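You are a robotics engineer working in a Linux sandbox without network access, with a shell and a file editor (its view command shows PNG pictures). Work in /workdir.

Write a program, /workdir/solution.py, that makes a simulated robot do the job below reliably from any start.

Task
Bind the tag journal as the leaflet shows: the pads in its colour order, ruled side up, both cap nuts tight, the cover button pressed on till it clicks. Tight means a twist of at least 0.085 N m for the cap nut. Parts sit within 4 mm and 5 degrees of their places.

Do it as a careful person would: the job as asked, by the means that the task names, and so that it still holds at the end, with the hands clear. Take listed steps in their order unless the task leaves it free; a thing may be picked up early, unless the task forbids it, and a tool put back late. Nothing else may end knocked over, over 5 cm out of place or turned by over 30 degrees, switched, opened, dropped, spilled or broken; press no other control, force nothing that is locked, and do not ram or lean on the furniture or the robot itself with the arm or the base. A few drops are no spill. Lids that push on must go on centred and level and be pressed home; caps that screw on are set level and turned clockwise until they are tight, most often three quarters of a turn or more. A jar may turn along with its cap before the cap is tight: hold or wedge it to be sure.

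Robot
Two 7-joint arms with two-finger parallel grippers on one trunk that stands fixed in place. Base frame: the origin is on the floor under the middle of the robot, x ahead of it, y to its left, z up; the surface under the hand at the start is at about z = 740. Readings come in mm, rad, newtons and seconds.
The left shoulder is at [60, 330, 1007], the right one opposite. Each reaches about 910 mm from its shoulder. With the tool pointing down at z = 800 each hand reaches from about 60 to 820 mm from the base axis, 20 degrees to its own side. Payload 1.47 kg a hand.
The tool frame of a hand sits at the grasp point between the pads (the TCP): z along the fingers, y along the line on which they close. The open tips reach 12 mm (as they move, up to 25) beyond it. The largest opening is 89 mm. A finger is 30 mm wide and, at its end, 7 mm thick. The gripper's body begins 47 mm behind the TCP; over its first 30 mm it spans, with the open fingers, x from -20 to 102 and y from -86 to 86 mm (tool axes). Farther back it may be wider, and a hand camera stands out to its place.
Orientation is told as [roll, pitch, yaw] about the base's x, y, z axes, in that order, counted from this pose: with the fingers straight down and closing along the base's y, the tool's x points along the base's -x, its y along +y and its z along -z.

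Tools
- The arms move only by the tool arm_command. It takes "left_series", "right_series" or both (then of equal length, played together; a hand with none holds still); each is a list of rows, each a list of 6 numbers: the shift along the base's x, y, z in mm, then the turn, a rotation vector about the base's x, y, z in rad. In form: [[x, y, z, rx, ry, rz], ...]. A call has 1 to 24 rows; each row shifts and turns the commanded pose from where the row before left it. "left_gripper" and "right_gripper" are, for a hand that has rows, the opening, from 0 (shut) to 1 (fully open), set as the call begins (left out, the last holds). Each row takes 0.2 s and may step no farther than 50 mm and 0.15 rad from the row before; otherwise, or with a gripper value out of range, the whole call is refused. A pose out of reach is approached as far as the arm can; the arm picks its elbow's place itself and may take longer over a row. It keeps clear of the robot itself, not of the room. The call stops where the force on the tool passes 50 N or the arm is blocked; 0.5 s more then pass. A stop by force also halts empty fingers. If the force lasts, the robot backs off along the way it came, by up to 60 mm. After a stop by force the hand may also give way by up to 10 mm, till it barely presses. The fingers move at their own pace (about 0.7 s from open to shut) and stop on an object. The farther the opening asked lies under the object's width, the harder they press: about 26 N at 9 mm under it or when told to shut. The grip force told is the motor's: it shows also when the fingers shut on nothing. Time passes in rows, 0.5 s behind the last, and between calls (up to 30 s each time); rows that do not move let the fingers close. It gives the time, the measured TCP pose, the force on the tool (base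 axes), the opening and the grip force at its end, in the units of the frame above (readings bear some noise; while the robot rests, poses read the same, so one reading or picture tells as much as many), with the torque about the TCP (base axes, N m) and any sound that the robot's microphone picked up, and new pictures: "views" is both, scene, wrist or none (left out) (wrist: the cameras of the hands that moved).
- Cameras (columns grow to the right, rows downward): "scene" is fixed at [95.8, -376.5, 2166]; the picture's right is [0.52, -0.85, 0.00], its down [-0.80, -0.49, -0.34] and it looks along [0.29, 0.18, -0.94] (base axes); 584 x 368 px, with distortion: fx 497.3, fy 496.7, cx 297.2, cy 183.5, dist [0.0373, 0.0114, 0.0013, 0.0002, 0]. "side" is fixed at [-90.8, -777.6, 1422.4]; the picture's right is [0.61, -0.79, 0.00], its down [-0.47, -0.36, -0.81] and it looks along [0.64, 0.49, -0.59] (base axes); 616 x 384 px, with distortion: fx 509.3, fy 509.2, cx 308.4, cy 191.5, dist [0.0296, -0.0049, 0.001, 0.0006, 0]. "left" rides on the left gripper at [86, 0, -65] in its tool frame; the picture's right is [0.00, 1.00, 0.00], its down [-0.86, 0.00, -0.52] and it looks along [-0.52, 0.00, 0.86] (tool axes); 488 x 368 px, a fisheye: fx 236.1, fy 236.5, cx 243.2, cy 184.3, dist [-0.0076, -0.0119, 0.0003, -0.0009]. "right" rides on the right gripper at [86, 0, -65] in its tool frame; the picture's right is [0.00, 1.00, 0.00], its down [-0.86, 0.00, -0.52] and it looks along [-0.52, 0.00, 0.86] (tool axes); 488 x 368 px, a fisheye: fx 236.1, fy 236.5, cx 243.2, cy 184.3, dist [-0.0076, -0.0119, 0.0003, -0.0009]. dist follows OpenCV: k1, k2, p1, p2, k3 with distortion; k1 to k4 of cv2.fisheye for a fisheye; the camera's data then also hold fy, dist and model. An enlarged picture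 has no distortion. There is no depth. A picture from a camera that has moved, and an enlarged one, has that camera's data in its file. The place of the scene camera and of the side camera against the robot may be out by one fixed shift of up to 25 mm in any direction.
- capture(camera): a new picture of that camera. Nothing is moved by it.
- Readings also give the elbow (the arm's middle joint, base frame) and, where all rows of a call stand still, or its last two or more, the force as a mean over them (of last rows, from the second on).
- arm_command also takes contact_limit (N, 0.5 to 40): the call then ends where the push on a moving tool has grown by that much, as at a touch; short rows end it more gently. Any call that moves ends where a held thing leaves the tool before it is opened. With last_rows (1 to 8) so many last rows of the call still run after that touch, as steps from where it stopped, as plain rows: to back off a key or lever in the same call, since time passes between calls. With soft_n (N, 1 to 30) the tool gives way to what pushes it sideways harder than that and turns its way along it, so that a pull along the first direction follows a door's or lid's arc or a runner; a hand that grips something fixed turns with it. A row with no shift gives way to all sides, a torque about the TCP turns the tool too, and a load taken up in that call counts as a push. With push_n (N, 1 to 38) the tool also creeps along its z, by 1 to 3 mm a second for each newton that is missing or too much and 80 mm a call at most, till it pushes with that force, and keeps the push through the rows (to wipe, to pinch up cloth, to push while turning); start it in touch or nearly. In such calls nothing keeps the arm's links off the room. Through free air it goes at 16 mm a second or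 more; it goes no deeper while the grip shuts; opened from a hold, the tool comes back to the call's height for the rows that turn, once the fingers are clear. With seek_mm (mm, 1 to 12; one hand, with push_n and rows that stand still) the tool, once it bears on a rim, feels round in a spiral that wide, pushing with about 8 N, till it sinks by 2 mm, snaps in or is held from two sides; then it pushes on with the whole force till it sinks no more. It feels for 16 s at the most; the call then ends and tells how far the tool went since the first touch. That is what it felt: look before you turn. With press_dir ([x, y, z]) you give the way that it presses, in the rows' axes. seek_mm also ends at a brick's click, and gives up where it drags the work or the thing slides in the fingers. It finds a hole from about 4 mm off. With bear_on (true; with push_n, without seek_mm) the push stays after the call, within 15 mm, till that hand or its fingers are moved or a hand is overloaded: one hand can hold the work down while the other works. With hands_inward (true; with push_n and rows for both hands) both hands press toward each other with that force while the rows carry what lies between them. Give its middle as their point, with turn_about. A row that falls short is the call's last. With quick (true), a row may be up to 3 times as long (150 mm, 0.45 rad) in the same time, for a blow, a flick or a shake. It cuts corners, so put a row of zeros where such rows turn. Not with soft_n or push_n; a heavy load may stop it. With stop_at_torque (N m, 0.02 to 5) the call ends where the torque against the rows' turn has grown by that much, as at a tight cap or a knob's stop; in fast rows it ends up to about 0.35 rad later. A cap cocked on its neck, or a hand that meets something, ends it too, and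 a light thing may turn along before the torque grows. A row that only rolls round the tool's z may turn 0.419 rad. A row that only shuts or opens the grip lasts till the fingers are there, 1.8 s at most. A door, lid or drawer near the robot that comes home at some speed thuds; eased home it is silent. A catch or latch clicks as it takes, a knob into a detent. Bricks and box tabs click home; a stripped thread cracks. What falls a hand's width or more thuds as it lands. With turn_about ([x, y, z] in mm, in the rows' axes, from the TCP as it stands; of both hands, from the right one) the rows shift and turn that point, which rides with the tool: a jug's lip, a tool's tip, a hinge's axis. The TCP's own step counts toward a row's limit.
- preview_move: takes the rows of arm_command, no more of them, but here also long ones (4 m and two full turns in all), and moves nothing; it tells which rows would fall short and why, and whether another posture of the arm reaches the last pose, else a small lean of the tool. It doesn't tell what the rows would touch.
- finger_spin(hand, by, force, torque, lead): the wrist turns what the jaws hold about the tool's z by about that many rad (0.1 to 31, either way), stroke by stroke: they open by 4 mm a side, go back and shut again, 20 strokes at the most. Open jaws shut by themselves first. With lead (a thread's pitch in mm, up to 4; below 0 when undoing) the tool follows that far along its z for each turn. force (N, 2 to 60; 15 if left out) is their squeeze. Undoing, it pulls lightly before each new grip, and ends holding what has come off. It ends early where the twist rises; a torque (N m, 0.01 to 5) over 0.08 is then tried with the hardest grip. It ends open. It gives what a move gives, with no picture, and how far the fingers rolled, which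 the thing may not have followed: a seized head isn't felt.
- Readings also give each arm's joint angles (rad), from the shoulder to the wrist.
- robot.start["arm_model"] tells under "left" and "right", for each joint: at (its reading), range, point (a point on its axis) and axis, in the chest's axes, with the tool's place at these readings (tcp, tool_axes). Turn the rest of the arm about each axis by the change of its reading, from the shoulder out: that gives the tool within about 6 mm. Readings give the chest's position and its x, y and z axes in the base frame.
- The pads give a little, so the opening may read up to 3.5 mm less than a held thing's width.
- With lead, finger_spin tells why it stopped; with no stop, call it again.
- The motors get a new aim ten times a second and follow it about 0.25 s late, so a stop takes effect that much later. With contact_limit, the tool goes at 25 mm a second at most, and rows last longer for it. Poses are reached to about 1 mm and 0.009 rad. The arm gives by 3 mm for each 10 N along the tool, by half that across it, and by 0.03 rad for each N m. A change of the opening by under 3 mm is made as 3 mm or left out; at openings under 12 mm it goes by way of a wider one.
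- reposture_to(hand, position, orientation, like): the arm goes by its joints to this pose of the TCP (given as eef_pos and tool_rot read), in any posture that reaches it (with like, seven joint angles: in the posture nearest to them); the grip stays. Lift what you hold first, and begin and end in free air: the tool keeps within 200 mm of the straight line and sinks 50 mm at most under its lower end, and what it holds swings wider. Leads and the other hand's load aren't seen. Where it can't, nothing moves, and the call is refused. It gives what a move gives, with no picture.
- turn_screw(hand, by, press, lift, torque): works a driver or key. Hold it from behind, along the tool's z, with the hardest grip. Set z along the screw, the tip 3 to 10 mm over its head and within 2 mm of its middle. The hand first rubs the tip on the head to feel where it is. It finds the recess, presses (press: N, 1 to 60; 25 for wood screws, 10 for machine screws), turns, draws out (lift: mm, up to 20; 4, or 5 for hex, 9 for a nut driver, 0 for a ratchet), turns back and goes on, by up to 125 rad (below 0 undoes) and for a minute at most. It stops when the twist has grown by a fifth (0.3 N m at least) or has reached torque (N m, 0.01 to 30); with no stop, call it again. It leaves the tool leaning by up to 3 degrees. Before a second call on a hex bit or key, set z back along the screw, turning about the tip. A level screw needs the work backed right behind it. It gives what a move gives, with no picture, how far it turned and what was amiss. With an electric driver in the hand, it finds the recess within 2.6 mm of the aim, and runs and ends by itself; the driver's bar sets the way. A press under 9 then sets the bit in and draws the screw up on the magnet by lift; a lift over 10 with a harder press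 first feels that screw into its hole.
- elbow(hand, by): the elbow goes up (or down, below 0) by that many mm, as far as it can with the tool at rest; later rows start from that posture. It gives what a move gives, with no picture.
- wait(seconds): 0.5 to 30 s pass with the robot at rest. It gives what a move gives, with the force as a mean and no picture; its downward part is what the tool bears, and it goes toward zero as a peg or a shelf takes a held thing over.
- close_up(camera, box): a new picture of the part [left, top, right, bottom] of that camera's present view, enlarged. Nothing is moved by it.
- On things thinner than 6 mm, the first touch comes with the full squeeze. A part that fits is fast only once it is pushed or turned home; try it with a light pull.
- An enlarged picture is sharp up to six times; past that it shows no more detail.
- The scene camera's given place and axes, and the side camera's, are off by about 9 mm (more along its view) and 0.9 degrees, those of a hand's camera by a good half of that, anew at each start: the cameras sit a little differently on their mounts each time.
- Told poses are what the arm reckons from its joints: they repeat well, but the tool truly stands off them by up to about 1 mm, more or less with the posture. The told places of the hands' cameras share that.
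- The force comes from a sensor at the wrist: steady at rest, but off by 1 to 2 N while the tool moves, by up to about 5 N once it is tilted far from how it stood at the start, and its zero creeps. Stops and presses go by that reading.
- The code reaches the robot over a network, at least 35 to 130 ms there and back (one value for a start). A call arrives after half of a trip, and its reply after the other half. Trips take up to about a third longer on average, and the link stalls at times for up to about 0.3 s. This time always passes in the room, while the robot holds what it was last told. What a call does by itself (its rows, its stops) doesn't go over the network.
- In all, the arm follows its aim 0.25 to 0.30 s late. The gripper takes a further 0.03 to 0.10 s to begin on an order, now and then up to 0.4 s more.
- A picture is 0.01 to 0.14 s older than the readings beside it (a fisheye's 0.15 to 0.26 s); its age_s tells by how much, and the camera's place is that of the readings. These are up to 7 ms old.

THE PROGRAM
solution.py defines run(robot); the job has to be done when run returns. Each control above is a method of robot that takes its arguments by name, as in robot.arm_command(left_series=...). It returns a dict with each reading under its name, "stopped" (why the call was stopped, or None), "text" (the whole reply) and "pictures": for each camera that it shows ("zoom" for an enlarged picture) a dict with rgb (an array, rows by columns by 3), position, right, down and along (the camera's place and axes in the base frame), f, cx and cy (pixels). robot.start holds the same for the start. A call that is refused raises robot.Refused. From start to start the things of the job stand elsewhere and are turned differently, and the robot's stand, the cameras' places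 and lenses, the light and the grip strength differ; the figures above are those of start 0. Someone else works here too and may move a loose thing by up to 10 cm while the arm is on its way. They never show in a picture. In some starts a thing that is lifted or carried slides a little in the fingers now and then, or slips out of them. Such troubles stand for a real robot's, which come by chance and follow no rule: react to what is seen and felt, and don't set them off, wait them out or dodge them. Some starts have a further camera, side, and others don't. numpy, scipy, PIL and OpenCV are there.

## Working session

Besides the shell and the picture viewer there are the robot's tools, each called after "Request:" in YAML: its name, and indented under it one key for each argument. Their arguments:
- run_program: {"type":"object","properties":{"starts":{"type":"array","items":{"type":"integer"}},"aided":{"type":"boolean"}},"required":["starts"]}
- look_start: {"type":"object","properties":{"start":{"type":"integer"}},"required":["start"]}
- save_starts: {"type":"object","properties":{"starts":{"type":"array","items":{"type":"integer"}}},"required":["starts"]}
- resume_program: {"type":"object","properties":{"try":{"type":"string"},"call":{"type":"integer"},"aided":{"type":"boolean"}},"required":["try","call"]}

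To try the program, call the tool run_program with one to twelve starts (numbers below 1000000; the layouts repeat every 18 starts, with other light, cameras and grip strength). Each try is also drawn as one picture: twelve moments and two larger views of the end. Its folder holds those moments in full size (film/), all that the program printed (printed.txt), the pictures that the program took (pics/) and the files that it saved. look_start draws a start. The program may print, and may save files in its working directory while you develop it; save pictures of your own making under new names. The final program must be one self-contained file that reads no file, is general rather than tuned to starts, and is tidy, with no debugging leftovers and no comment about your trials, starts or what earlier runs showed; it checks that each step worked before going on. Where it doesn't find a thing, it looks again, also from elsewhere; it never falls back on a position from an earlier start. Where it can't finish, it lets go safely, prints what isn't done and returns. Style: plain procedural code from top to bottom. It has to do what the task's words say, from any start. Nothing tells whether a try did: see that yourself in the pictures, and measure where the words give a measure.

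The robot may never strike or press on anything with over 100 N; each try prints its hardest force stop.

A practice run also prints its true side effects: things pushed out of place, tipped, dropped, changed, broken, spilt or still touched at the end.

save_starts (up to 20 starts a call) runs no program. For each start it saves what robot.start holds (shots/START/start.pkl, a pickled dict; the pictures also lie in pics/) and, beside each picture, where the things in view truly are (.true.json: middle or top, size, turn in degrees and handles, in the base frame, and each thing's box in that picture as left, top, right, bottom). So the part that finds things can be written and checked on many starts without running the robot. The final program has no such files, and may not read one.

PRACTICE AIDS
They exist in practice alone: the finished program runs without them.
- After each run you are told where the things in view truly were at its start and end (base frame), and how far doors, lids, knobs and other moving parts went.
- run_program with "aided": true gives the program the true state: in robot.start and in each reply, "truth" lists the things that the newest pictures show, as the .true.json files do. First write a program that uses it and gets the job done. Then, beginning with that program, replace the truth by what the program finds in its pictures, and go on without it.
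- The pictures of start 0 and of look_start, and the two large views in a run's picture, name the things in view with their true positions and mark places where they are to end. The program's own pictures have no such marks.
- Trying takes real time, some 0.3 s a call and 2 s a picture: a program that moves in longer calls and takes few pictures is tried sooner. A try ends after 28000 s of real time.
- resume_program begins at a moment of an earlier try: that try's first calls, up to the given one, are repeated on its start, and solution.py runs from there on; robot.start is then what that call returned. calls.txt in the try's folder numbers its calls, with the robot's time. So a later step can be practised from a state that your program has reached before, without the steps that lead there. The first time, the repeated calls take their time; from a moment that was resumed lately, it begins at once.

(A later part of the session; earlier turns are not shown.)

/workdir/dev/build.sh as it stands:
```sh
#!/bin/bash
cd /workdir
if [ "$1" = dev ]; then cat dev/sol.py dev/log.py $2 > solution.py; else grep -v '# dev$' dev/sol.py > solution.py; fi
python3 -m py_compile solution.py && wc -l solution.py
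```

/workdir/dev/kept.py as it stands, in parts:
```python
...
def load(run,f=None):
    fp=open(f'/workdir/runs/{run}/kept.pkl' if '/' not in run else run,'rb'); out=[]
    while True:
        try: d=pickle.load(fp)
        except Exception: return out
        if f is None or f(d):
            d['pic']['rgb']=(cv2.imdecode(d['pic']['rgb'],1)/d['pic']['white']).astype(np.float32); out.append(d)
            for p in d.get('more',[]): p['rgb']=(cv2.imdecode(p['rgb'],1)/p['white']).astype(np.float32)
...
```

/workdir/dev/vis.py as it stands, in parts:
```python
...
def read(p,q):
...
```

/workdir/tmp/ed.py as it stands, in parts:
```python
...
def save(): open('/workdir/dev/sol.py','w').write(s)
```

View /workdir/runs/070_start4012/film.png

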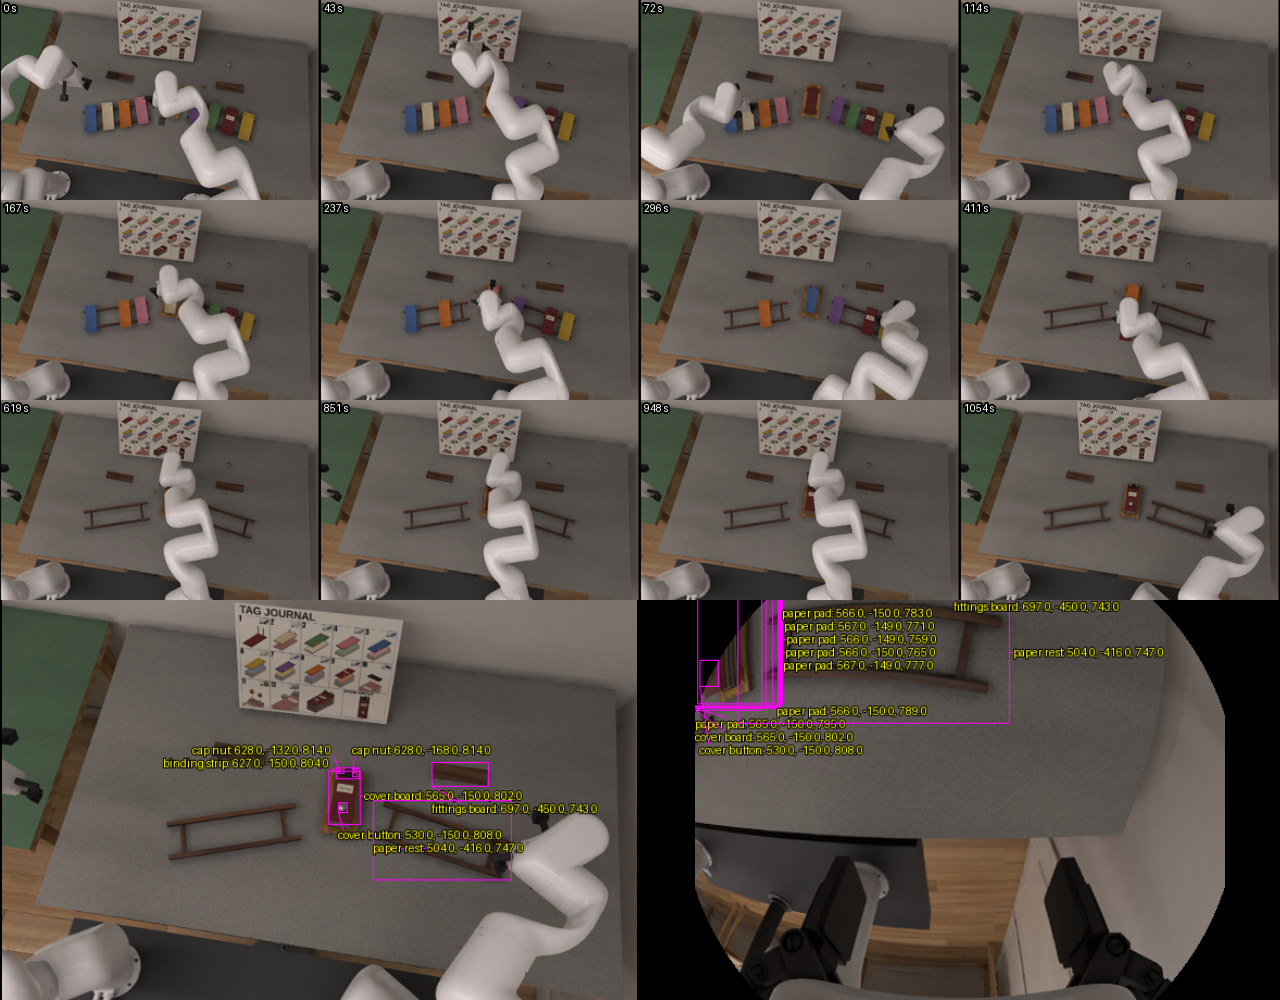

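```bash
cd /workdir; cp dev/sol.py dev/sol_v11.py; dev/build.sh; awk 'length>120{print FILENAME": "FNR}' solution.py; grep -n " log(\|keep(\|checkpoint(\|before =\|open(\|pickle\|# " solution.py; python3 -m pyflakes solution.py 2>&1 | head; python3 - <<'E'
import ast,re
src=open('/workdir/solution.py').read()
t=ast.parse(src)
names=[n.name for n in t.body if isinstance(n,ast.FunctionDef)]
for n in t.body:
    if isinstance(n,ast.Assign):
        for x in ast.walk(n.targets[0]):
            if isinstance(x,ast.Name): names.append(x.id)
print([n for n in names if len(re.findall(r'\b'+n+r'\b',src))<2])
for f in t.body:
    if isinstance(f,ast.FunctionDef):
        st={x.id for x in ast.walk(f) if isinstance(x,ast.Name) and isinstance(x.ctx,ast.Store)}|{a.arg for a in f.args.args}
        ld={x.id for x in ast.walk(f) if isinstance(x,ast.Name) and isinstance(x.ctx,ast.Load)}
        u=st-ld-{'_'}
        if u: print(f.name,u)
E
```

```text
1299 solution.py
21:NEAREST = 240.0           # nearer than this, the cameras see the robot's own stand
22:FARTHEST = 670.0          # farther than this to either side of the journal, the table ends
23:TIGHT, SNUG = 0.1, 0.15   # the twist that a nut has to reach, and the most that it is given
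29:BETWEEN_JAWS = np.array([1, 0, 1, 0, 1, 0])   # the parts of a held thing's pose that the jaws leave free
33:# Length, width and height of the top outline of each kind of part.
37:# Where the fingertips go: ahead of the part's middle and above its underside.
45:NOW = {}      # the robot's latest readings
46:AIM = {}      # the pose last commanded, by hand
47:LENS = {}     # each hand's camera, in the hand's frame
48:WHITE = {}    # each camera's colour cast
49:HELD = {}     # the kind of part that a hand holds, and its pose in the hand's frame
50:SURVEY = []   # the latest pictures of the whole table
51:LEADS = {}    # where to look for a part, by name
52:VISITED = []  # where the present search has looked already
53:CAPPED = []   # the posts that have their nut
54:FAILED = []   # poses at which taking or setting down a part did not work
62:# Geometry
172:# Moving
281:# Pictures
491:# The table, the leaflet and the journal
676:# Finding a part
841:# Handling a part
1082:# The steps of the leaflet
python3.13: No module named pyflakes
[]
```

Request:
run_program:
  starts: [4024,4025,4026,4027,4028,4029,4030,4031,4032,4033,4034,4035]

```text
start 4024: the program ran to its end; ended at 1102 s after 455 calls; force stops 0; side effects: none; picture: runs/071_start4024/film.png
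truly, at the start (base frame, mm): paper pad middle [541.0, 174.0, 757.0], turned -87.0 degrees; paper pad middle [463.0, -359.0, 757.0], turned -95.0 degrees; paper pad middle [558.0, -1.0, 757.0], turned -85.0 degrees; paper pad middle [535.0, 262.0, 757.0], turned -87.0 degrees; paper pad middle [448.0, -534.0, 757.0], turned -95.0 degrees; paper pad middle [472.0, -271.0, 757.0], turned -93.0 degrees; paper pad middle [548.0, 86.0, 757.0], turned -87.0 degrees; cover board middle [455.0, -446.0, 758.0], turned -95.0 degrees; binding strip middle [670.0, 183.0, 756.0], turned -95.0 degrees; cap nut middle [794.0, 94.0, 747.0], turned -79.0 degrees; cap nut middle [681.0, -290.0, 747.0], turned -100.0 degrees; cover button middle [802.0, -485.0, 746.0], turned -20.0 degrees; back board middle [565.0, -150.0, 783.0], turned -90.0 degrees; paper rest middle [543.0, 130.0, 747.0], turned -86.0 degrees; fittings board middle [667.0, 148.0, 747.0], turned -95.0 degrees; paper rest middle [456.0, -402.0, 747.0], turned -95.0 degrees
truly, at the end (base frame, mm): paper pad middle [566.0, -150.0, 759.0], turned -90.0 degrees; paper pad middle [566.0, -150.0, 765.0], turned -91.0 degrees; paper pad middle [566.0, -150.0, 771.0], turned -90.0 degrees; paper pad middle [566.0, -150.0, 777.0], turned -90.0 degrees; paper pad middle [566.0, -150.0, 783.0], turned -90.0 degrees; paper pad middle [566.0, -150.0, 789.0], turned -90.0 degrees; paper pad middle [566.0, -150.0, 795.0], turned -90.0 degrees; cover board middle [565.0, -149.0, 802.0], turned -91.0 degrees; binding strip middle [627.0, -150.0, 804.0], turned -91.0 degrees; cap nut middle [628.0, -132.0, 814.0], turned -83.0 degrees; cap nut middle [628.0, -168.0, 814.0], turned -114.0 degrees; cover button middle [531.0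, -149.0, 808.0], turned 14.0 degrees; paper rest middle [456.0, -402.0, 747.0], turned -95.0 degrees; fittings board middle [697.0, -450.0, 743.0], turned -90.0 degrees
strip: the fingers did not close on it
The journal is bound.

start 4025: the program ran to its end; ended at 1215 s after 544 calls; force stops 0; side effects: none; picture: runs/071_start4025/film.png
truly, at the start (base frame, mm): paper pad middle [508.0, 129.0, 757.0], turned -82.0 degrees; paper pad middle [583.0, -418.0, 757.0], turned -97.0 degrees; paper pad middle [541.0, -43.0, 757.0], turned -79.0 degrees; paper pad middle [493.0, 216.0, 757.0], turned -82.0 degrees; paper pad middle [562.0, -593.0, 757.0], turned -97.0 degrees; paper pad middle [595.0, -331.0, 757.0], turned -96.0 degrees; paper pad middle [522.0, 43.0, 757.0], turned -82.0 degrees; cover board middle [572.0, -506.0, 758.0], turned -97.0 degrees; binding strip middle [777.0, 126.0, 756.0], turned -118.0 degrees; cap nut middle [648.0, -112.0, 747.0], turned -140.0 degrees; cap nut middle [515.0, -714.0, 747.0], turned 20.0 degrees; cover button middle [707.0, -287.0, 746.0], turned -30.0 degrees; paper rest middle [514.0, 86.0, 747.0], turned -80.0 degrees; back board middle [565.0, -200.0, 783.0], turned -90.0 degrees; fittings board middle [761.0, 95.0, 747.0], turned -118.0 degrees
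truly, at the end (base frame, mm): paper pad middle [567.0, -199.0, 759.0], turned -90.0 degrees; paper pad middle [567.0, -199.0, 765.0], turned -90.0 degrees; paper pad middle [567.0, -199.0, 771.0], turned -90.0 degrees; paper pad middle [567.0, -199.0, 777.0], turned -90.0 degrees; paper pad middle [566.0, -199.0, 783.0], turned -90.0 degrees; paper pad middle [567.0, -199.0, 789.0], turned -91.0 degrees; paper pad middle [567.0, -199.0, 795.0], turned -91.0 degrees; cover board middle [566.0, -199.0, 802.0], turned -91.0 degrees; binding strip middle [628.0, -200.0, 804.0], turned -91.0 degrees; cap nut middle [628.0, -217.0, 814.0], turned 169.0 degrees; cap nut middle [628.0, -181.0, 814.0], turned 51.0 degrees; cover button middle [531.0, -198.0, 808.0], turned 0.0 degrees; paper rest middle [574.0, -461.0, 747.0], turned -97.0 degrees; fittings board middle [697.0, -500.0, 743.0], turned -90.0 degrees
pad 3: stopped in row 11 (right hand): the held thing left the tool
pad 3: something is in the fingers' way
pad 4: stopped in row 13 (right hand): the held thing left the tool
pad 6: its holes do not go over the posts
strip: stopped in row 4 (right hand): the held thing left the tool
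The journal is bound.

start 4026: the program ran to its end; ended at 1010 s after 421 calls; force stops 0; side effects: none; picture: runs/071_start4026/film.png
truly, at the start (base frame, mm): paper pad middle [496.0, 114.0, 757.0], turned -102.0 degrees; paper pad middle [478.0, -438.0, 757.0], turned -75.0 degrees; paper pad middle [467.0, -60.0, 757.0], turned -100.0 degrees; paper pad middle [512.0, 200.0, 757.0], turned -102.0 degrees; paper pad middle [525.0, -608.0, 757.0], turned -75.0 degrees; paper pad middle [457.0, -353.0, 757.0], turned -74.0 degrees; paper pad middle [479.0, 27.0, 757.0], turned -102.0 degrees; cover board middle [501.0, -523.0, 758.0], turned -75.0 degrees; binding strip middle [641.0, 20.0, 756.0], turned -81.0 degrees; cap nut middle [615.0, -42.0, 747.0], turned 95.0 degrees; cap nut middle [750.0, -361.0, 747.0], turned -62.0 degrees; cover button middle [686.0, -288.0, 746.0], turned -71.0 degrees; back board middle [565.0, -200.0, 783.0], turned -90.0 degrees; paper rest middle [486.0, 71.0, 747.0], turned -101.0 degrees; fittings board middle [647.0, -15.0, 747.0], turned -81.0 degrees; paper rest middle [487.0, -481.0, 747.0], turned -75.0 degrees
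truly, at the end (base frame, mm): paper pad middle [566.0, -201.0, 759.0], turned -90.0 degrees; paper pad middle [566.0, -200.0, 765.0], turned -90.0 degrees; paper pad middle [566.0, -200.0, 771.0], turned -90.0 degrees; paper pad middle [566.0, -201.0, 777.0], turned -90.0 degrees; paper pad middle [566.0, -201.0, 783.0], turned -90.0 degrees; paper pad middle [566.0, -200.0, 789.0], turned -90.0 degrees; paper pad middle [566.0, -200.0, 795.0], turned -90.0 degrees; cover board middle [566.0, -201.0, 802.0], turned -90.0 degrees; binding strip middle [627.0, -200.0, 804.0], turned -89.0 degrees; cap nut middle [628.0, -182.0, 814.0], turned -134.0 degrees; cap nut middle [627.0, -218.0, 814.0], turned -86.0 degrees; cover button middle [531.0, -201.0, 808.0], turned -72.0 degrees; paper rest middle [487.0, -481.0, 747.0], turned -75.0 degrees; fittings board middle [697.0, -500.0, 743.0], turned -90.0 degrees
second cap nut: the fingers did not close on it
The journal is bound.

start 4027: the program ran to its end; ended at 1145 s after 486 calls; force stops 0; side effects: none; picture: runs/071_start4027/film.png
truly, at the start (base frame, mm): paper pad middle [565.0, 147.0, 757.0], turned -78.0 degrees; paper pad middle [613.0, -383.0, 757.0], turned -73.0 degrees; paper pad middle [609.0, -24.0, 757.0], turned -76.0 degrees; paper pad middle [545.0, 232.0, 757.0], turned -78.0 degrees; paper pad middle [665.0, -552.0, 757.0], turned -73.0 degrees; paper pad middle [589.0, -299.0, 757.0], turned -72.0 degrees; paper pad middle [585.0, 61.0, 757.0], turned -78.0 degrees; cover board middle [639.0, -468.0, 758.0], turned -73.0 degrees; binding strip middle [779.0, 232.0, 756.0], turned -97.0 degrees; cap nut middle [777.0, -62.0, 747.0], turned -32.0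 degrees; cap nut middle [782.0, -328.0, 747.0], turned 155.0 degrees; cover button middle [823.0, -337.0, 746.0], turned 164.0 degrees; paper rest middle [574.0, 104.0, 747.0], turned -77.0 degrees; back board middle [665.0, -150.0, 783.0], turned -90.0 degrees
truly, at the end (base frame, mm): paper pad middle [666.0, -149.0, 759.0], turned -90.0 degrees; paper pad middle [666.0, -149.0, 765.0], turned -90.0 degrees; paper pad middle [666.0, -149.0, 771.0], turned -90.0 degrees; paper pad middle [666.0, -149.0, 777.0], turned -90.0 degrees; paper pad middle [666.0, -149.0, 783.0], turned -90.0 degrees; paper pad middle [666.0, -149.0, 789.0], turned -91.0 degrees; paper pad middle [666.0, -149.0, 795.0], turned -90.0 degrees; cover board middle [666.0, -149.0, 802.0], turned -90.0 degrees; binding strip middle [727.0, -150.0, 804.0], turned -89.0 degrees; cap nut middle [728.0, -167.0, 814.0], turned -152.0 degrees; cap nut middle [728.0, -131.0, 814.0], turned -150.0 degrees; cover button middle [631.0, -149.0, 808.0], turned -130.0 degrees; paper rest middle [623.0, -427.0, 747.0], turned -73.0 degrees
The journal is bound.

start 4028: the program ran to its end; ended at 1097 s after 452 calls; force stops 0; side effects: none; picture: runs/071_start4028/film.png
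truly, at the start (base frame, mm): paper pad middle [618.0, 144.0, 757.0], turned -91.0 degrees; paper pad middle [647.0, -423.0, 757.0], turned -80.0 degrees; paper pad middle [621.0, -32.0, 757.0], turned -89.0 degrees; paper pad middle [619.0, 232.0, 757.0], turned -91.0 degrees; paper pad middle [676.0, -596.0, 757.0], turned -80.0 degrees; paper pad middle [634.0, -335.0, 757.0], turned -79.0 degrees; paper pad middle [618.0, 56.0, 757.0], turned -91.0 degrees; cover board middle [661.0, -509.0, 758.0], turned -80.0 degrees; binding strip middle [862.0, 112.0, 756.0], turned -90.0 degrees; cap nut middle [706.0, -123.0, 747.0], turned 155.0 degrees; cap nut middle [534.0, -225.0, 747.0], turned 41.0 degrees; cover button middle [764.0, -297.0, 746.0], turned 168.0 degrees; paper rest middle [617.0, 100.0, 747.0], turned -90.0 degrees; back board middle [665.0, -200.0, 783.0], turned -90.0 degrees
truly, at the end (base frame, mm): paper pad middle [666.0, -199.0, 759.0], turned -90.0 degrees; paper pad middle [666.0, -199.0, 765.0], turned -90.0 degrees; paper pad middle [667.0, -199.0, 771.0], turned -90.0 degrees; paper pad middle [667.0, -199.0, 777.0], turned -90.0 degrees; paper pad middle [667.0, -199.0, 783.0], turned -90.0 degrees; paper pad middle [666.0, -199.0, 789.0], turned -91.0 degrees; paper pad middle [666.0, -200.0, 795.0], turned -90.0 degrees; cover board middle [665.0, -199.0, 802.0], turned -90.0 degrees; binding strip middle [728.0, -199.0, 804.0], turned -90.0 degrees; cap nut middle [728.0, -217.0, 814.0], turned 45.0 degrees; cap nut middle [728.0, -181.0, 814.0], turned 15.0 degrees; cover button middle [630.0, -199.0, 808.0], turned -163.0 degrees; paper rest middle [651.0, -467.0, 747.0], turned -80.0 degrees
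The journal is bound.

start 4029: the program ran to its end; ended at 1076 s after 428 calls; force stops 0; side effects: none; picture: runs/071_start4029/film.png
truly, at the start (base frame, mm): paper pad middle [488.0, 114.0, 757.0], turned -110.0 degrees; paper pad middle [497.0, -419.0, 757.0], turned -110.0 degrees; paper pad middle [434.0, -54.0, 757.0], turned -108.0 degrees; paper pad middle [517.0, 197.0, 757.0], turned -110.0 degrees; paper pad middle [438.0, -585.0, 757.0], turned -110.0 degrees; paper pad middle [528.0, -337.0, 757.0], turned -108.0 degrees; paper pad middle [460.0, 31.0, 757.0], turned -110.0 degrees; cover board middle [467.0, -502.0, 758.0], turned -110.0 degrees; binding strip middle [663.0, 128.0, 756.0], turned -98.0 degrees; cap nut middle [728.0, 202.0, 747.0], turned 46.0 degrees; cap nut middle [712.0, -471.0, 753.0], turned -63.0 degrees; cover button middle [706.0, -279.0, 746.0], turned 63.0 degrees; paper rest middle [473.0, 73.0, 747.0], turned -109.0 degrees; back board middle [565.0, -200.0, 783.0], turned -90.0 degrees; fittings board middle [658.0, 93.0, 747.0], turned -98.0 degrees
truly, at the end (base frame, mm): paper pad middle [567.0, -200.0, 759.0], turned -90.0 degrees; paper pad middle [566.0, -200.0, 765.0], turned -90.0 degrees; paper pad middle [566.0, -200.0, 771.0], turned -90.0 degrees; paper pad middle [566.0, -200.0, 777.0], turned -90.0 degrees; paper pad middle [567.0, -200.0, 783.0], turned -90.0 degrees; paper pad middle [567.0, -200.0, 789.0], turned -90.0 degrees; paper pad middle [567.0, -200.0, 795.0], turned -91.0 degrees; cover board middle [565.0, -200.0, 802.0], turned -90.0 degrees; binding strip middle [628.0, -201.0, 804.0], turned -90.0 degrees; cap nut middle [628.0, -182.0, 814.0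], turned -45.0 degrees; cap nut middle [627.0, -218.0, 814.0], turned -72.0 degrees; cover button middle [530.0, -200.0, 808.0], turned 107.0 degrees; paper rest middle [479.0, -460.0, 747.0], turned -110.0 degrees; fittings board middle [688.0, -500.0, 743.0], turned -99.0 degrees
strip: the fingers did not close on it
The journal is bound.

start 4030: the program ran to its end; ended at 1021 s after 437 calls; force stops 0; side effects: none; picture: runs/071_start4030/film.png
truly, at the start (base frame, mm): paper pad middle [427.0, 165.0, 757.0], turned -73.0 degrees; paper pad middle [515.0, -373.0, 757.0], turned -100.0 degrees; paper pad middle [486.0, -1.0, 757.0], turned -71.0 degrees; paper pad middle [400.0, 249.0, 757.0], turned -73.0 degrees; paper pad middle [485.0, -547.0, 757.0], turned -100.0 degrees; paper pad middle [532.0, -287.0, 757.0], turned -99.0 degrees; paper pad middle [455.0, 81.0, 757.0], turned -73.0 degrees; cover board middle [499.0, -460.0, 758.0], turned -100.0 degrees; binding strip middle [663.0, 190.0, 756.0], turned -93.0 degrees; cap nut middle [604.0, -52.0, 747.0], turned 0.0 degrees; cap nut middle [676.0, -306.0, 747.0], turned 123.0 degrees; cover button middle [829.0, -435.0, 746.0], turned 21.0 degrees; back board middle [565.0, -150.0, 783.0], turned -90.0 degrees; paper rest middle [440.0, 123.0, 747.0], turned -72.0 degrees; paper rest middle [504.0, -416.0, 747.0], turned -100.0 degrees
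truly, at the end (base frame, mm): paper pad middle [566.0, -150.0, 759.0], turned -90.0 degrees; paper pad middle [567.0, -150.0, 765.0], turned -90.0 degrees; paper pad middle [566.0, -150.0, 771.0], turned -90.0 degrees; paper pad middle [566.0, -150.0, 777.0], turned -91.0 degrees; paper pad middle [566.0, -150.0, 783.0], turned -91.0 degrees; paper pad middle [567.0, -150.0, 789.0], turned -91.0 degrees; paper pad middle [567.0, -150.0, 795.0], turned -91.0 degrees; cover board middle [565.0, -150.0, 802.0], turned -91.0 degrees; binding strip middle [628.0, -150.0, 804.0], turned -91.0 degrees; cap nut middle [628.0, -132.0, 814.0], turned -69.0 degrees; cap nut middle [627.0, -168.0, 814.0], turned 95.0 degrees; cover button middle [530.0, -149.0, 808.0], turned 104.0 degrees; paper rest middle [504.0, -416.0, 747.0], turned -100.0 degrees; fittings board middle [697.0, -450.0, 743.0], turned -90.0 degrees
pad 7: stopped in row 7 (right hand): the held thing left the tool
The journal is bound.

start 4031: the program ran to its end; ended at 1037 s after 411 calls; force stops 0; side effects: none; picture: runs/071_start4031/film.png
truly, at the start (base frame, mm): paper pad middle [487.0, 139.0, 757.0], turned -86.0 degrees; paper pad middle [418.0, -401.0, 757.0], turned -74.0 degrees; paper pad middle [506.0, -36.0, 757.0], turned -84.0 degrees; paper pad middle [479.0, 227.0, 757.0], turned -86.0 degrees; paper pad middle [467.0, -570.0, 757.0], turned -74.0 degrees; paper pad middle [395.0, -316.0, 757.0], turned -72.0 degrees; paper pad middle [495.0, 51.0, 757.0], turned -86.0 degrees; cover board middle [442.0, -485.0, 758.0], turned -74.0 degrees; binding strip middle [677.0, 67.0, 756.0], turned -97.0 degrees; cap nut middle [711.0, -139.0, 747.0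], turned -99.0 degrees; cap nut middle [674.0, -267.0, 747.0], turned 55.0 degrees; cover button middle [583.0, -451.0, 746.0], turned 153.0 degrees; back board middle [565.0, -200.0, 783.0], turned -90.0 degrees; paper rest middle [489.0, 95.0, 747.0], turned -85.0 degrees; leaflet middle [856.0, -209.0, 873.0], turned -86.0 degrees; paper rest middle [427.0, -444.0, 747.0], turned -74.0 degrees
truly, at the end (base frame, mm): paper pad middle [566.0, -200.0, 759.0], turned -90.0 degrees; paper pad middle [566.0, -200.0, 765.0], turned -90.0 degrees; paper pad middle [566.0, -200.0, 771.0], turned -90.0 degrees; paper pad middle [566.0, -200.0, 777.0], turned -90.0 degrees; paper pad middle [566.0, -199.0, 783.0], turned -90.0 degrees; paper pad middle [566.0, -199.0, 789.0], turned -90.0 degrees; paper pad middle [566.0, -199.0, 795.0], turned -90.0 degrees; cover board middle [565.0, -199.0, 802.0], turned -90.0 degrees; binding strip middle [627.0, -199.0, 804.0], turned -90.0 degrees; cap nut middle [627.0, -217.0, 814.0], turned 81.0 degrees; cap nut middle [627.0, -181.0, 814.0], turned 73.0 degrees; cover button middle [530.0, -199.0, 808.0], turned 166.0 degrees; paper rest middle [427.0, -444.0, 747.0], turned -74.0 degrees; fittings board middle [697.0, -500.0, 743.0], turned -90.0 degrees
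The journal is bound.

start 4032: the program ran to its end; ended at 1057 s after 420 calls; force stops 0; side effects: none; picture: runs/071_start4032/film.png
truly, at the start (base frame, mm): paper pad middle [437.0, 167.0, 757.0], turned -89.0 degrees; paper pad middle [467.0, -391.0, 757.0], turned -92.0 degrees; paper pad middle [449.0, -9.0, 757.0], turned -86.0 degrees; paper pad middle [433.0, 255.0, 757.0], turned -89.0 degrees; paper pad middle [460.0, -567.0, 757.0], turned -92.0 degrees; paper pad middle [472.0, -304.0, 757.0], turned -91.0 degrees; paper pad middle [441.0, 79.0, 757.0], turned -89.0 degrees; cover board middle [463.0, -479.0, 758.0], turned -92.0 degrees; binding strip middle [753.0, 178.0, 756.0], turned -126.0 degrees; cap nut middle [676.0, -216.0, 747.0], turned -22.0 degrees; cap nut middle [710.0, -657.0, 747.0], turned 145.0 degrees; cover button middle [747.0, -202.0, 746.0], turned -111.0 degrees; back board middle [565.0, -150.0, 783.0], turned -90.0 degrees; paper rest middle [438.0, 123.0, 747.0], turned -88.0 degrees; paper rest middle [462.0, -435.0, 747.0], turned -92.0 degrees; fittings board middle [732.0, 150.0, 747.0], turned -126.0 degrees
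truly, at the end (base frame, mm): paper pad middle [566.0, -150.0, 759.0], turned -90.0 degrees; paper pad middle [566.0, -150.0, 765.0], turned -91.0 degrees; paper pad middle [566.0, -149.0, 771.0], turned -91.0 degrees; paper pad middle [566.0, -150.0, 777.0], turned -91.0 degrees; paper pad middle [566.0, -150.0, 783.0], turned -90.0 degrees; paper pad middle [566.0, -150.0, 789.0], turned -91.0 degrees; paper pad middle [566.0, -150.0, 795.0], turned -91.0 degrees; cover board middle [566.0, -150.0, 802.0], turned -91.0 degrees; binding strip middle [627.0, -151.0, 804.0], turned -89.0 degrees; cap nut middle [627.0, -168.0, 814.0], turned -10.0 degrees; cap nut middle [628.0, -132.0, 814.0], turned -119.0 degrees; cover button middle [531.0, -149.0, 808.0], turned -156.0 degrees; paper rest middle [462.0, -435.0, 747.0], turned -92.0 degrees; fittings board middle [697.0, -450.0, 743.0], turned -90.0 degrees
The journal is bound.

start 4033: the program ran to its end; ended at 1060 s after 441 calls; force stops 0; side effects: none; picture: runs/071_start4033/film.png
truly, at the start (base frame, mm): paper pad middle [486.0, 195.0, 757.0], turned -74.0 degrees; paper pad middle [577.0, -328.0, 757.0], turned -87.0 degrees; paper pad middle [543.0, 29.0, 757.0], turned -71.0 degrees; paper pad middle [460.0, 279.0, 757.0], turned -74.0 degrees; paper pad middle [585.0, -503.0, 757.0], turned -87.0 degrees; paper pad middle [575.0, -240.0, 757.0], turned -86.0 degrees; paper pad middle [513.0, 111.0, 757.0], turned -74.0 degrees; cover board middle [580.0, -416.0, 758.0], turned -87.0 degrees; binding strip middle [715.0, 280.0, 756.0], turned -86.0 degrees; cap nut middle [677.0, -13.0, 747.0], turned 15.0 degrees; cap nut middle [388.0, -411.0, 747.0],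 turned 78.0 degrees; cover button middle [682.0, -187.0, 746.0], turned 13.0 degrees; back board middle [565.0, -100.0, 783.0], turned -90.0 degrees; paper rest middle [498.0, 153.0, 747.0], turned -73.0 degrees; fittings board middle [717.0, 245.0, 747.0], turned -86.0 degrees; paper rest middle [575.0, -372.0, 747.0], turned -87.0 degrees
truly, at the end (base frame, mm): paper pad middle [566.0, -100.0, 759.0], turned -90.0 degrees; paper pad middle [567.0, -100.0, 765.0], turned -90.0 degrees; paper pad middle [567.0, -100.0, 771.0], turned -90.0 degrees; paper pad middle [566.0, -100.0, 777.0], turned -90.0 degrees; paper pad middle [566.0, -100.0, 783.0], turned -91.0 degrees; paper pad middle [566.0, -100.0, 789.0], turned -91.0 degrees; paper pad middle [566.0, -100.0, 795.0], turned -91.0 degrees; cover board middle [565.0, -100.0, 802.0], turned -91.0 degrees; binding strip middle [627.0, -101.0, 804.0], turned -90.0 degrees; cap nut middle [628.0, -82.0, 814.0], turned -32.0 degrees; cap nut middle [627.0, -118.0, 814.0], turned 61.0 degrees; cover button middle [530.0, -99.0, 808.0], turned 13.0 degrees; paper rest middle [575.0, -372.0, 747.0], turned -87.0 degrees; fittings board middle [697.0, -400.0, 743.0], turned -90.0 degrees
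strip: stopped in row 14 (right hand): the held thing left the tool
The journal is bound.

start 4034: the program ran to its end; ended at 1050 s after 446 calls; force stops 0; side effects: none; picture: runs/071_start4034/film.png
truly, at the start (base frame, mm): paper pad middle [521.0, 2.0, 757.0], turned -83.0 degrees; paper pad middle [517.0, -517.0, 757.0], turned -75.0 degrees; paper pad middle [551.0, -172.0, 757.0], turned -80.0 degrees; paper pad middle [508.0, 89.0, 757.0], turned -83.0 degrees; paper pad middle [564.0, -687.0, 757.0], turned -75.0 degrees; paper pad middle [495.0, -432.0, 757.0], turned -73.0 degrees; paper pad middle [534.0, -85.0, 757.0], turned -83.0 degrees; cover board middle [540.0, -602.0, 758.0], turned -75.0 degrees; binding strip middle [667.0, 38.0, 756.0], turned -75.0 degrees; cap nut middle [760.0, -254.0, 747.0], turned -98.0 degrees; cap nut middle [807.0, -626.0, 747.0], turned -116.0 degrees; cover button middle [713.0, -417.0, 746.0], turned 145.0 degrees; paper rest middle [526.0, -42.0, 747.0], turned -81.0 degrees; fittings board middle [676.0, 4.0, 747.0], turned -75.0 degrees; back board middle [615.0, -300.0, 783.0], turned -90.0 degrees
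truly, at the end (base frame, mm): paper pad middle [616.0, -299.0, 759.0], turned -90.0 degrees; paper pad middle [616.0, -299.0, 765.0], turned -90.0 degrees; paper pad middle [616.0, -299.0, 771.0], turned -90.0 degrees; paper pad middle [616.0, -299.0, 777.0], turned -91.0 degrees; paper pad middle [616.0, -299.0, 783.0], turned -91.0 degrees; paper pad middle [616.0, -299.0, 789.0], turned -91.0 degrees; paper pad middle [616.0, -299.0, 795.0], turned -90.0 degrees; cover board middle [615.0, -299.0, 802.0], turned -90.0 degrees; binding strip middle [677.0, -300.0, 804.0], turned -90.0 degrees; cap nut middle [678.0, -318.0, 814.0], turned 92.0 degrees; cap nut middle [678.0, -282.0, 814.0], turned -50.0 degrees; cover button middle [580.0, -299.0, 808.0], turned 160.0 degrees; paper rest middle [525.0, -560.0, 747.0], turned -75.0 degrees; back board middle [616.0, -299.0, 783.0], turned -90.0 degrees
pad 1: the posts are not seen clearly
The journal is bound.

start 4035: the program ran to its end; ended at 951 s after 394 calls; force stops 0; side effects: none; picture: runs/071_start4035/film.png
truly, at the start (base frame, mm): paper pad middle [457.0, 99.0, 757.0], turned -73.0 degrees; paper pad middle [504.0, -418.0, 757.0], turned -83.0 degrees; paper pad middle [516.0, -67.0, 757.0], turned -71.0 degrees; paper pad middle [430.0, 182.0, 757.0], turned -73.0 degrees; paper pad middle [524.0, -593.0, 757.0], turned -83.0 degrees; paper pad middle [496.0, -330.0, 757.0], turned -82.0 degrees; paper pad middle [485.0, 15.0, 757.0], turned -73.0 degrees; cover board middle [513.0, -505.0, 758.0], turned -83.0 degrees; binding strip middle [665.0, 31.0, 756.0], turned -80.0 degrees; cap nut middle [717.0, -122.0, 747.0], turned 1.0 degrees; cap nut middle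 [701.0, -306.0, 747.0], turned 178.0 degrees; cover button middle [729.0, -261.0, 746.0], turned 125.0 degrees; paper rest middle [470.0, 56.0, 747.0], turned -72.0 degrees; back board middle [565.0, -200.0, 783.0], turned -90.0 degrees; fittings board middle [672.0, -4.0, 747.0], turned -80.0 degrees
truly, at the end (base frame, mm): paper pad middle [566.0, -199.0, 759.0], turned -91.0 degrees; paper pad middle [566.0, -199.0, 765.0], turned -90.0 degrees; paper pad middle [567.0, -199.0, 771.0], turned -90.0 degrees; paper pad middle [566.0, -199.0, 777.0], turned -90.0 degrees; paper pad middle [566.0, -199.0, 783.0], turned -90.0 degrees; paper pad middle [567.0, -199.0, 789.0], turned -90.0 degrees; paper pad middle [567.0, -200.0, 795.0], turned -90.0 degrees; cover board middle [566.0, -200.0, 802.0], turned -90.0 degrees; binding strip middle [628.0, -200.0, 804.0], turned -90.0 degrees; cap nut middle [628.0, -217.0, 814.0], turned -63.0 degrees; cap nut middle [628.0, -181.0, 814.0], turned 163.0 degrees; cover button middle [531.0, -199.0, 808.0], turned -12.0 degrees; paper rest middle [505.0, -462.0, 747.0], turned -83.0 degrees; fittings board middle [697.0, -500.0, 743.0], turned -90.0 degrees
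The journal is bound.
```

```bash
cd /workdir; cp solution.py dev/final_v11.py; ls runs/071_start4025/pics | wc -l; ls runs/071_start4025/pics | head -5; awk '{printf "%s:%s:%s ", $1,$2,substr($4,1,3)}' runs/071_start4025/calls.txt | fold -w 220 | sed -n 8,26p
```

```text
300
000_left.json
000_left.png
000_right.json
000_right.png
000_scene.json
arm 123:216.7:arm 124:219.2:rep 125:223.4:arm 126:223.5:cap 127:223.8:clo 128:226.7:arm 129:230.5:arm 130:232.1:arm 131:233.5:arm 132:234.5:arm 133:237.4:arm 134:241.5:arm 135:245.7:arm 136:246.7:arm 137:248.5:arm 138:25
0.3:arm 139:252.6:rep 140:257.9:arm 141:258.0:cap 142:260.7:arm 143:260.8:cap 144:260.9:clo 145:263.8:arm 146:267.6:arm 147:269.4:arm 148:271.5:arm 149:274.3:arm 150:274.3:clo 151:275.4:arm 152:276.4:arm 153:277.4:arm 15
4:278.4:arm 155:279.4:arm 156:283.6:arm 157:284.6:arm 158:286.0:arm 159:287.0:arm 160:288.2:arm 161:290.2:arm 162:290.3:cap 163:290.4:clo 164:292.4:arm 165:292.5:clo 166:294.7:arm 167:294.8:clo 168:300.2:arm 169:300.2:ca
p 170:300.3:clo 171:302.6:arm 172:306.4:arm 173:308.4:arm 174:311.6:arm 175:313.2:arm 176:315.9:rep 177:321.6:arm 178:321.7:cap 179:325.8:arm 180:325.8:cap 181:329.6:arm 182:329.7:cap 183:329.8:clo 184:331.9:arm 185:335.
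8:arm 186:337.3:arm 187:339.8:arm 188:342.6:arm 189:342.6:clo 190:343.6:arm 191:347.4:arm 192:348.4:arm 193:349.8:arm 194:350.8:arm 195:352.0:arm 196:354.0:arm 197:354.1:cap 198:354.2:clo 199:356.2:arm 200:356.3:clo 201:
358.5:arm 202:358.6:clo 203:363.9:arm 204:363.9:cap 205:364.0:clo 206:366.1:arm 207:369.9:arm 208:371.6:arm 209:375.6:arm 210:378.4:arm 211:378.4:clo 212:379.4:arm 213:380.4:arm 214:383.9:arm 215:384.9:arm 216:386.3:arm 
217:387.3:arm 218:388.5:arm 219:389.7:arm 220:392.8:rep 221:396.8:arm 222:396.9:cap 223:397.0:clo 224:399.1:arm 225:399.1:clo 226:401.4:arm 227:401.4:clo 228:405.0:arm 229:405.0:cap 230:405.1:clo 231:407.3:arm 232:411.1:
arm 233:412.9:arm 234:415.8:arm 235:418.8:arm 236:418.9:clo 237:420.1:arm 238:421.2:arm 239:422.2:arm 240:423.2:arm 241:424.2:arm 242:425.6:arm 243:427.6:arm 244:427.6:clo 245:429.4:arm 246:429.5:clo 247:431.5:arm 248:43
1.6:clo 249:432.6:arm 250:433.6:arm 251:434.6:arm 252:435.6:arm 253:436.6:arm 254:438.0:arm 255:440.0:arm 256:440.1:clo 257:441.9:arm 258:441.9:clo 259:443.9:arm 260:444.0:clo 261:445.0:arm 262:446.0:arm 263:447.0:arm 26
4:448.0:arm 265:449.0:arm 266:450.6:arm 267:452.6:arm 268:452.6:clo 269:454.4:arm 270:454.5:clo 271:456.5:arm 272:456.6:clo 273:457.6:arm 274:458.6:arm 275:459.6:arm 276:460.6:arm 277:461.6:arm 278:463.0:arm 279:465.0:ar
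m 280:465.1:clo 281:466.9:arm 282:466.9:clo 283:469.0:arm 284:469.0:clo 285:470.1:arm 286:471.1:arm 287:472.1:arm 288:473.1:arm 289:474.1:arm 290:475.6:arm 291:477.6:arm 292:477.6:clo 293:479.4:arm 294:479.5:clo 295:481.
5:arm 296:481.6:clo 297:482.6:arm 298:483.9:arm 299:485.9:arm 300:486.0:clo 301:487.8:arm 302:487.9:clo 303:490.6:arm 304:493.3:arm 305:494.3:arm 306:495.7:arm 307:496.7:arm 308:498.1:arm 309:499.3:arm 310:501.9:rep 311:
507.1:arm 312:507.1:cap 313:507.2:clo 314:509.4:arm 315:513.2:arm 316:514.8:arm 317:517.0:arm 318:520.0:arm 319:520.1:clo 320:521.1:arm 321:522.1:arm 322:525.4:arm 323:526.4:arm 324:527.8:arm 325:528.8:arm 326:530.0:arm 
327:532.2:arm 328:532.2:cap 329:532.4:clo 330:534.4:arm 331:534.5:clo 332:536.7:arm 333:536.8:clo 334:541.1:arm 335:541.2:cap 336:541.3:clo 337:543.5:arm 338:547.3:arm 339:548.9:arm 340:551.9:arm 341:554.7:arm 342:554.7:
clo 343:555.8:arm 344:556.8:arm 345:557.8:arm 346:558.8:arm 347:559.8:arm 348:562.6:arm 349:563.6:arm 350:565.0:arm 351:566.0:arm 352:567.0:arm 353:569.2:arm 354:569.2:cap 355:569.4:clo 356:571.4:arm 357:571.5:clo 358:57
3.7:arm 359:573.7:clo 360:578.5:arm 361:578.6:cap 362:578.7:clo 363:580.9:arm 364:584.7:arm 365:586.5:arm 366:589.9:arm 367:592.9:arm 368:592.9:clo 369:594.1:arm 370:595.1:arm 371:596.1:arm 372:597.1:arm 373:599.5:arm 37
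4:600.5:arm 375:601.9:arm 376:602.9:arm 377:603.9:arm 378:605.9:arm 379:606.0:cap 380:606.1:clo 381:608.4:arm 382:608.4:clo 383:610.6:arm 384:610.7:clo 385:615.2:arm 386:617.1:rep 387:622.5:arm 388:622.6:cap 389:622.8:cl
o 390:625.0:arm 391:625.0:clo 392:629.1:arm 393:632.9:arm 394:634.5:arm 395:638.8:arm 396:641.5:arm 397:642.6:arm 398:644.0:arm 399:645.0:arm 400:646.4:arm 401:647.6:arm 402:650.9:rep 403:656.4:arm 404:657.5:arm 405:657.
7:cap 406:657.8:clo 407:660.5:arm 408:660.6:clo 409:663.2:arm 410:667.0:arm 411:668.8:arm 412:670.0:arm 413:671.6:arm 414:673.8:rep 415:679.2:arm 416:680.0:arm 417:680.1:cap 418:682.8:arm 419:682.9:cap 420:685.4:arm 421:
```

View /workdir/runs/071_start4025/film.png

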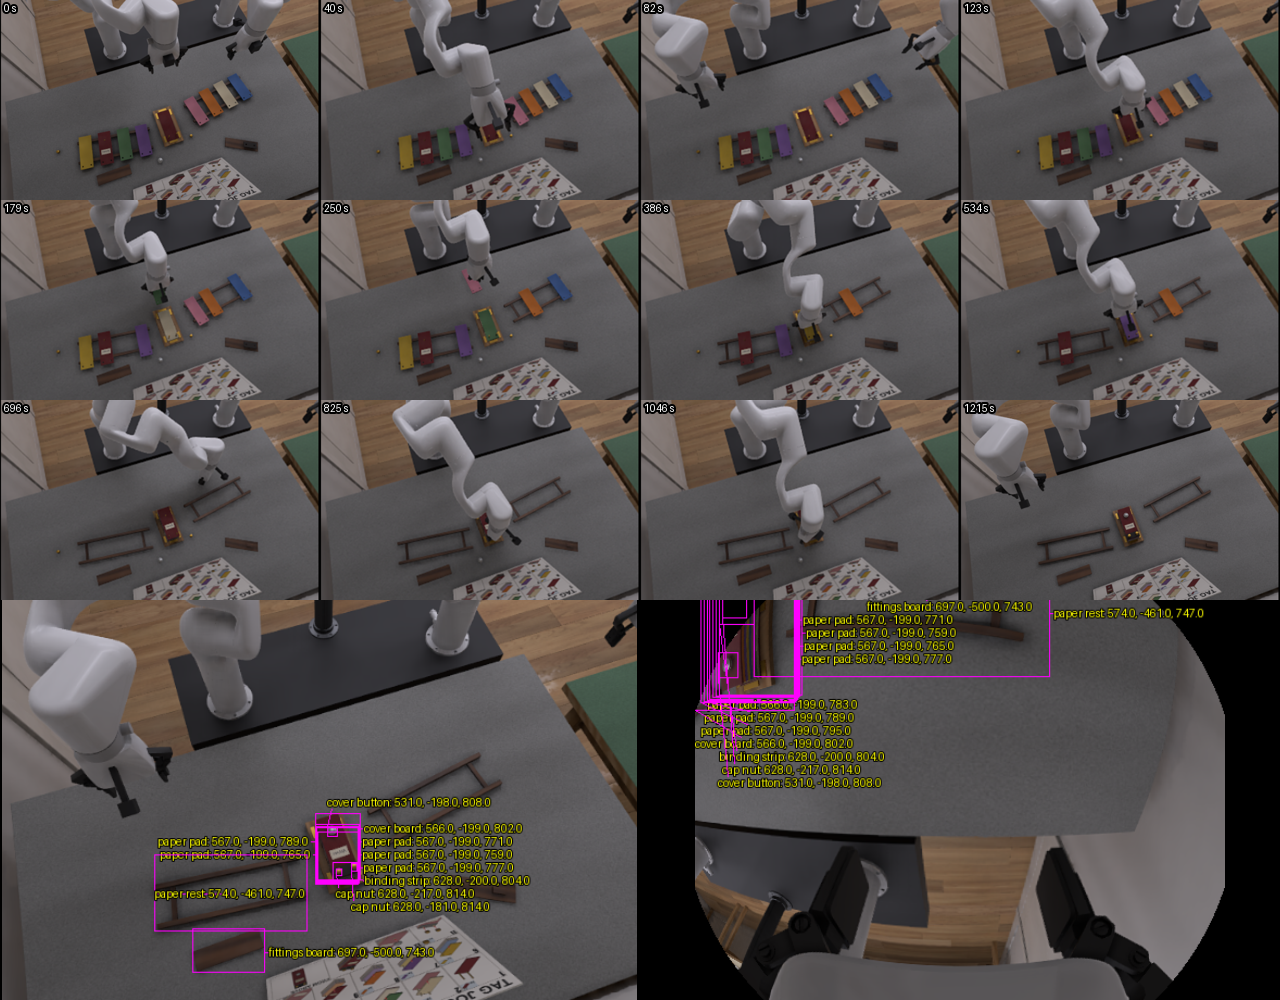

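```bash
cd /workdir; ls runs/071_start4025/pics | grep png | sed -n 60,110p | tr '\n' ' '; dev/build.sh dev
```

```text
203_zoom.png 212_right.png 214_right.png 217_right.png 218_zoom.png 224_zoom.png 233_right.png 234_zoom.png 236_zoom.png 238_zoom.png 240_right.png 241_zoom.png 248_zoom.png 260_right.png 261_zoom.png 263_zoom.png 265_zoom.png 267_right.png 268_zoom.png 275_zoom.png 283_zoom.png 286_zoom.png 288_zoom.png 296_zoom.png 298_zoom.png 300_zoom.png 309_zoom.png 311_zoom.png 313_zoom.png 321_zoom.png 323_zoom.png 325_zoom.png 334_zoom.png 336_zoom.png 338_zoom.png 342_zoom.png 344_zoom.png 355_right.png 356_zoom.png 362_zoom.png 371_right.png 372_zoom.png 375_zoom.png 377_zoom.png 379_right.png 380_zoom.png 386_zoom.png 399_right.png 400_zoom.png 402_zoom.png 404_zoom.png 1371 solution.py
```

Request:
run_program:
  starts: [4025]
  aided: true

```text
start 4025: the program ran to its end; ended at 1113 s after 453 calls; force stops 0; side effects: none; picture: runs/072_start4025/film.png
truly, at the start (base frame, mm): paper pad middle [508.0, 129.0, 757.0], turned -82.0 degrees; paper pad middle [583.0, -418.0, 757.0], turned -97.0 degrees; paper pad middle [541.0, -43.0, 757.0], turned -79.0 degrees; paper pad middle [493.0, 216.0, 757.0], turned -82.0 degrees; paper pad middle [562.0, -593.0, 757.0], turned -97.0 degrees; paper pad middle [595.0, -331.0, 757.0], turned -96.0 degrees; paper pad middle [522.0, 43.0, 757.0], turned -82.0 degrees; cover board middle [572.0, -506.0, 758.0], turned -97.0 degrees; binding strip middle [777.0, 126.0, 756.0], turned -118.0 degrees; cap nut middle [648.0, -112.0, 747.0], turned -140.0 degrees; cap nut middle [515.0, -714.0, 747.0], turned 20.0 degrees; cover button middle [707.0, -287.0, 746.0], turned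 -30.0 degrees; paper rest middle [514.0, 86.0, 747.0], turned -80.0 degrees; back board middle [565.0, -200.0, 783.0], turned -90.0 degrees; fittings board middle [761.0, 95.0, 747.0], turned -118.0 degrees
truly, at the end (base frame, mm): paper pad middle [567.0, -199.0, 759.0], turned -90.0 degrees; paper pad middle [567.0, -199.0, 765.0], turned -90.0 degrees; paper pad middle [567.0, -199.0, 771.0], turned -90.0 degrees; paper pad middle [567.0, -199.0, 777.0], turned -90.0 degrees; paper pad middle [567.0, -199.0, 783.0], turned -90.0 degrees; paper pad middle [567.0, -199.0, 789.0], turned -90.0 degrees; paper pad middle [567.0, -199.0, 795.0], turned -90.0 degrees; cover board middle [566.0, -199.0, 802.0], turned -90.0 degrees; binding strip middle [628.0, -199.0, 804.0], turned -90.0 degrees; cap nut middle [628.0, -217.0, 814.0], turned 169.0 degrees; cap nut middle [628.0, -181.0, 814.0], turned 48.0 degrees; cover button middle [531.0, -199.0, 808.0], turned -26.0 degrees; paper rest middle [574.0, -461.0, 747.0], turned -97.0 degrees; fittings board middle [697.0, -500.0, 743.0], turned -90.0 degrees
strip: the fingers did not close on it
strip: stopped in row 7 (right hand): the held thing left the tool
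strip: the fingers did not close on it
button: stopped in row 5 (right hand): the held thing left the tool
The journal is bound.
```

```bash
cd /workdir; cp dev/final_v11.py solution.py; python3 - <<'E'
from PIL import Image, ImageDraw
import json
ns=[248,268,275,283,286,288,300,313,325,338,356,362]
W=Image.new('RGB',(4*320,3*320))
for k,n in enumerate(ns):
    im=Image.open(f'runs/071_start4025/pics/{n}_zoom.png').convert('RGB'); im.thumbnail((320,320))
    ImageDraw.Draw(im).text((3,3),str(n),fill='yellow'); W.paste(im,(320*(k%4),320*(k//4)))
    j=json.load(open(f'runs/071_start4025/pics/{n}_zoom.json')); print(n,j['position'],j['along'])
W.save('tmp/m.png')
E
```

```text
248 [656.7, -199.1, 916.6] [-0.5158, -0.0001, -0.8567]
268 [592.7, -327.5, 939.6] [-0.2895, 0.0315, -0.9567]
275 [656.7, -199.6, 916.4] [-0.5167, 0.0023, -0.8561]
283 [621.9, -214.9, 930.5] [-0.5168, 0.0064, -0.8561]
286 [623.1, -178.3, 931.5] [-0.5107, 0.0019, -0.8598]
288 [657.7, -199.8, 917.6] [-0.5264, 0.0031, -0.8502]
300 [659.5, -199.9, 916.7] [-0.5382, 0.001, -0.8428]
313 [658.8, -199.2, 917.1] [-0.5372, -0.0022, -0.8435]
325 [658.9, -200.2, 915.9] [-0.5386, 0.0022, -0.8425]
338 [659.7, -199.8, 916.2] [-0.5428, 0.0041, -0.8399]
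356 [376.3, -119.5, 940.9] [-0.2193, -0.1851, -0.9579]
362 [655.5, -200.4, 915.8] [-0.5152, 0.003, -0.8571]
```

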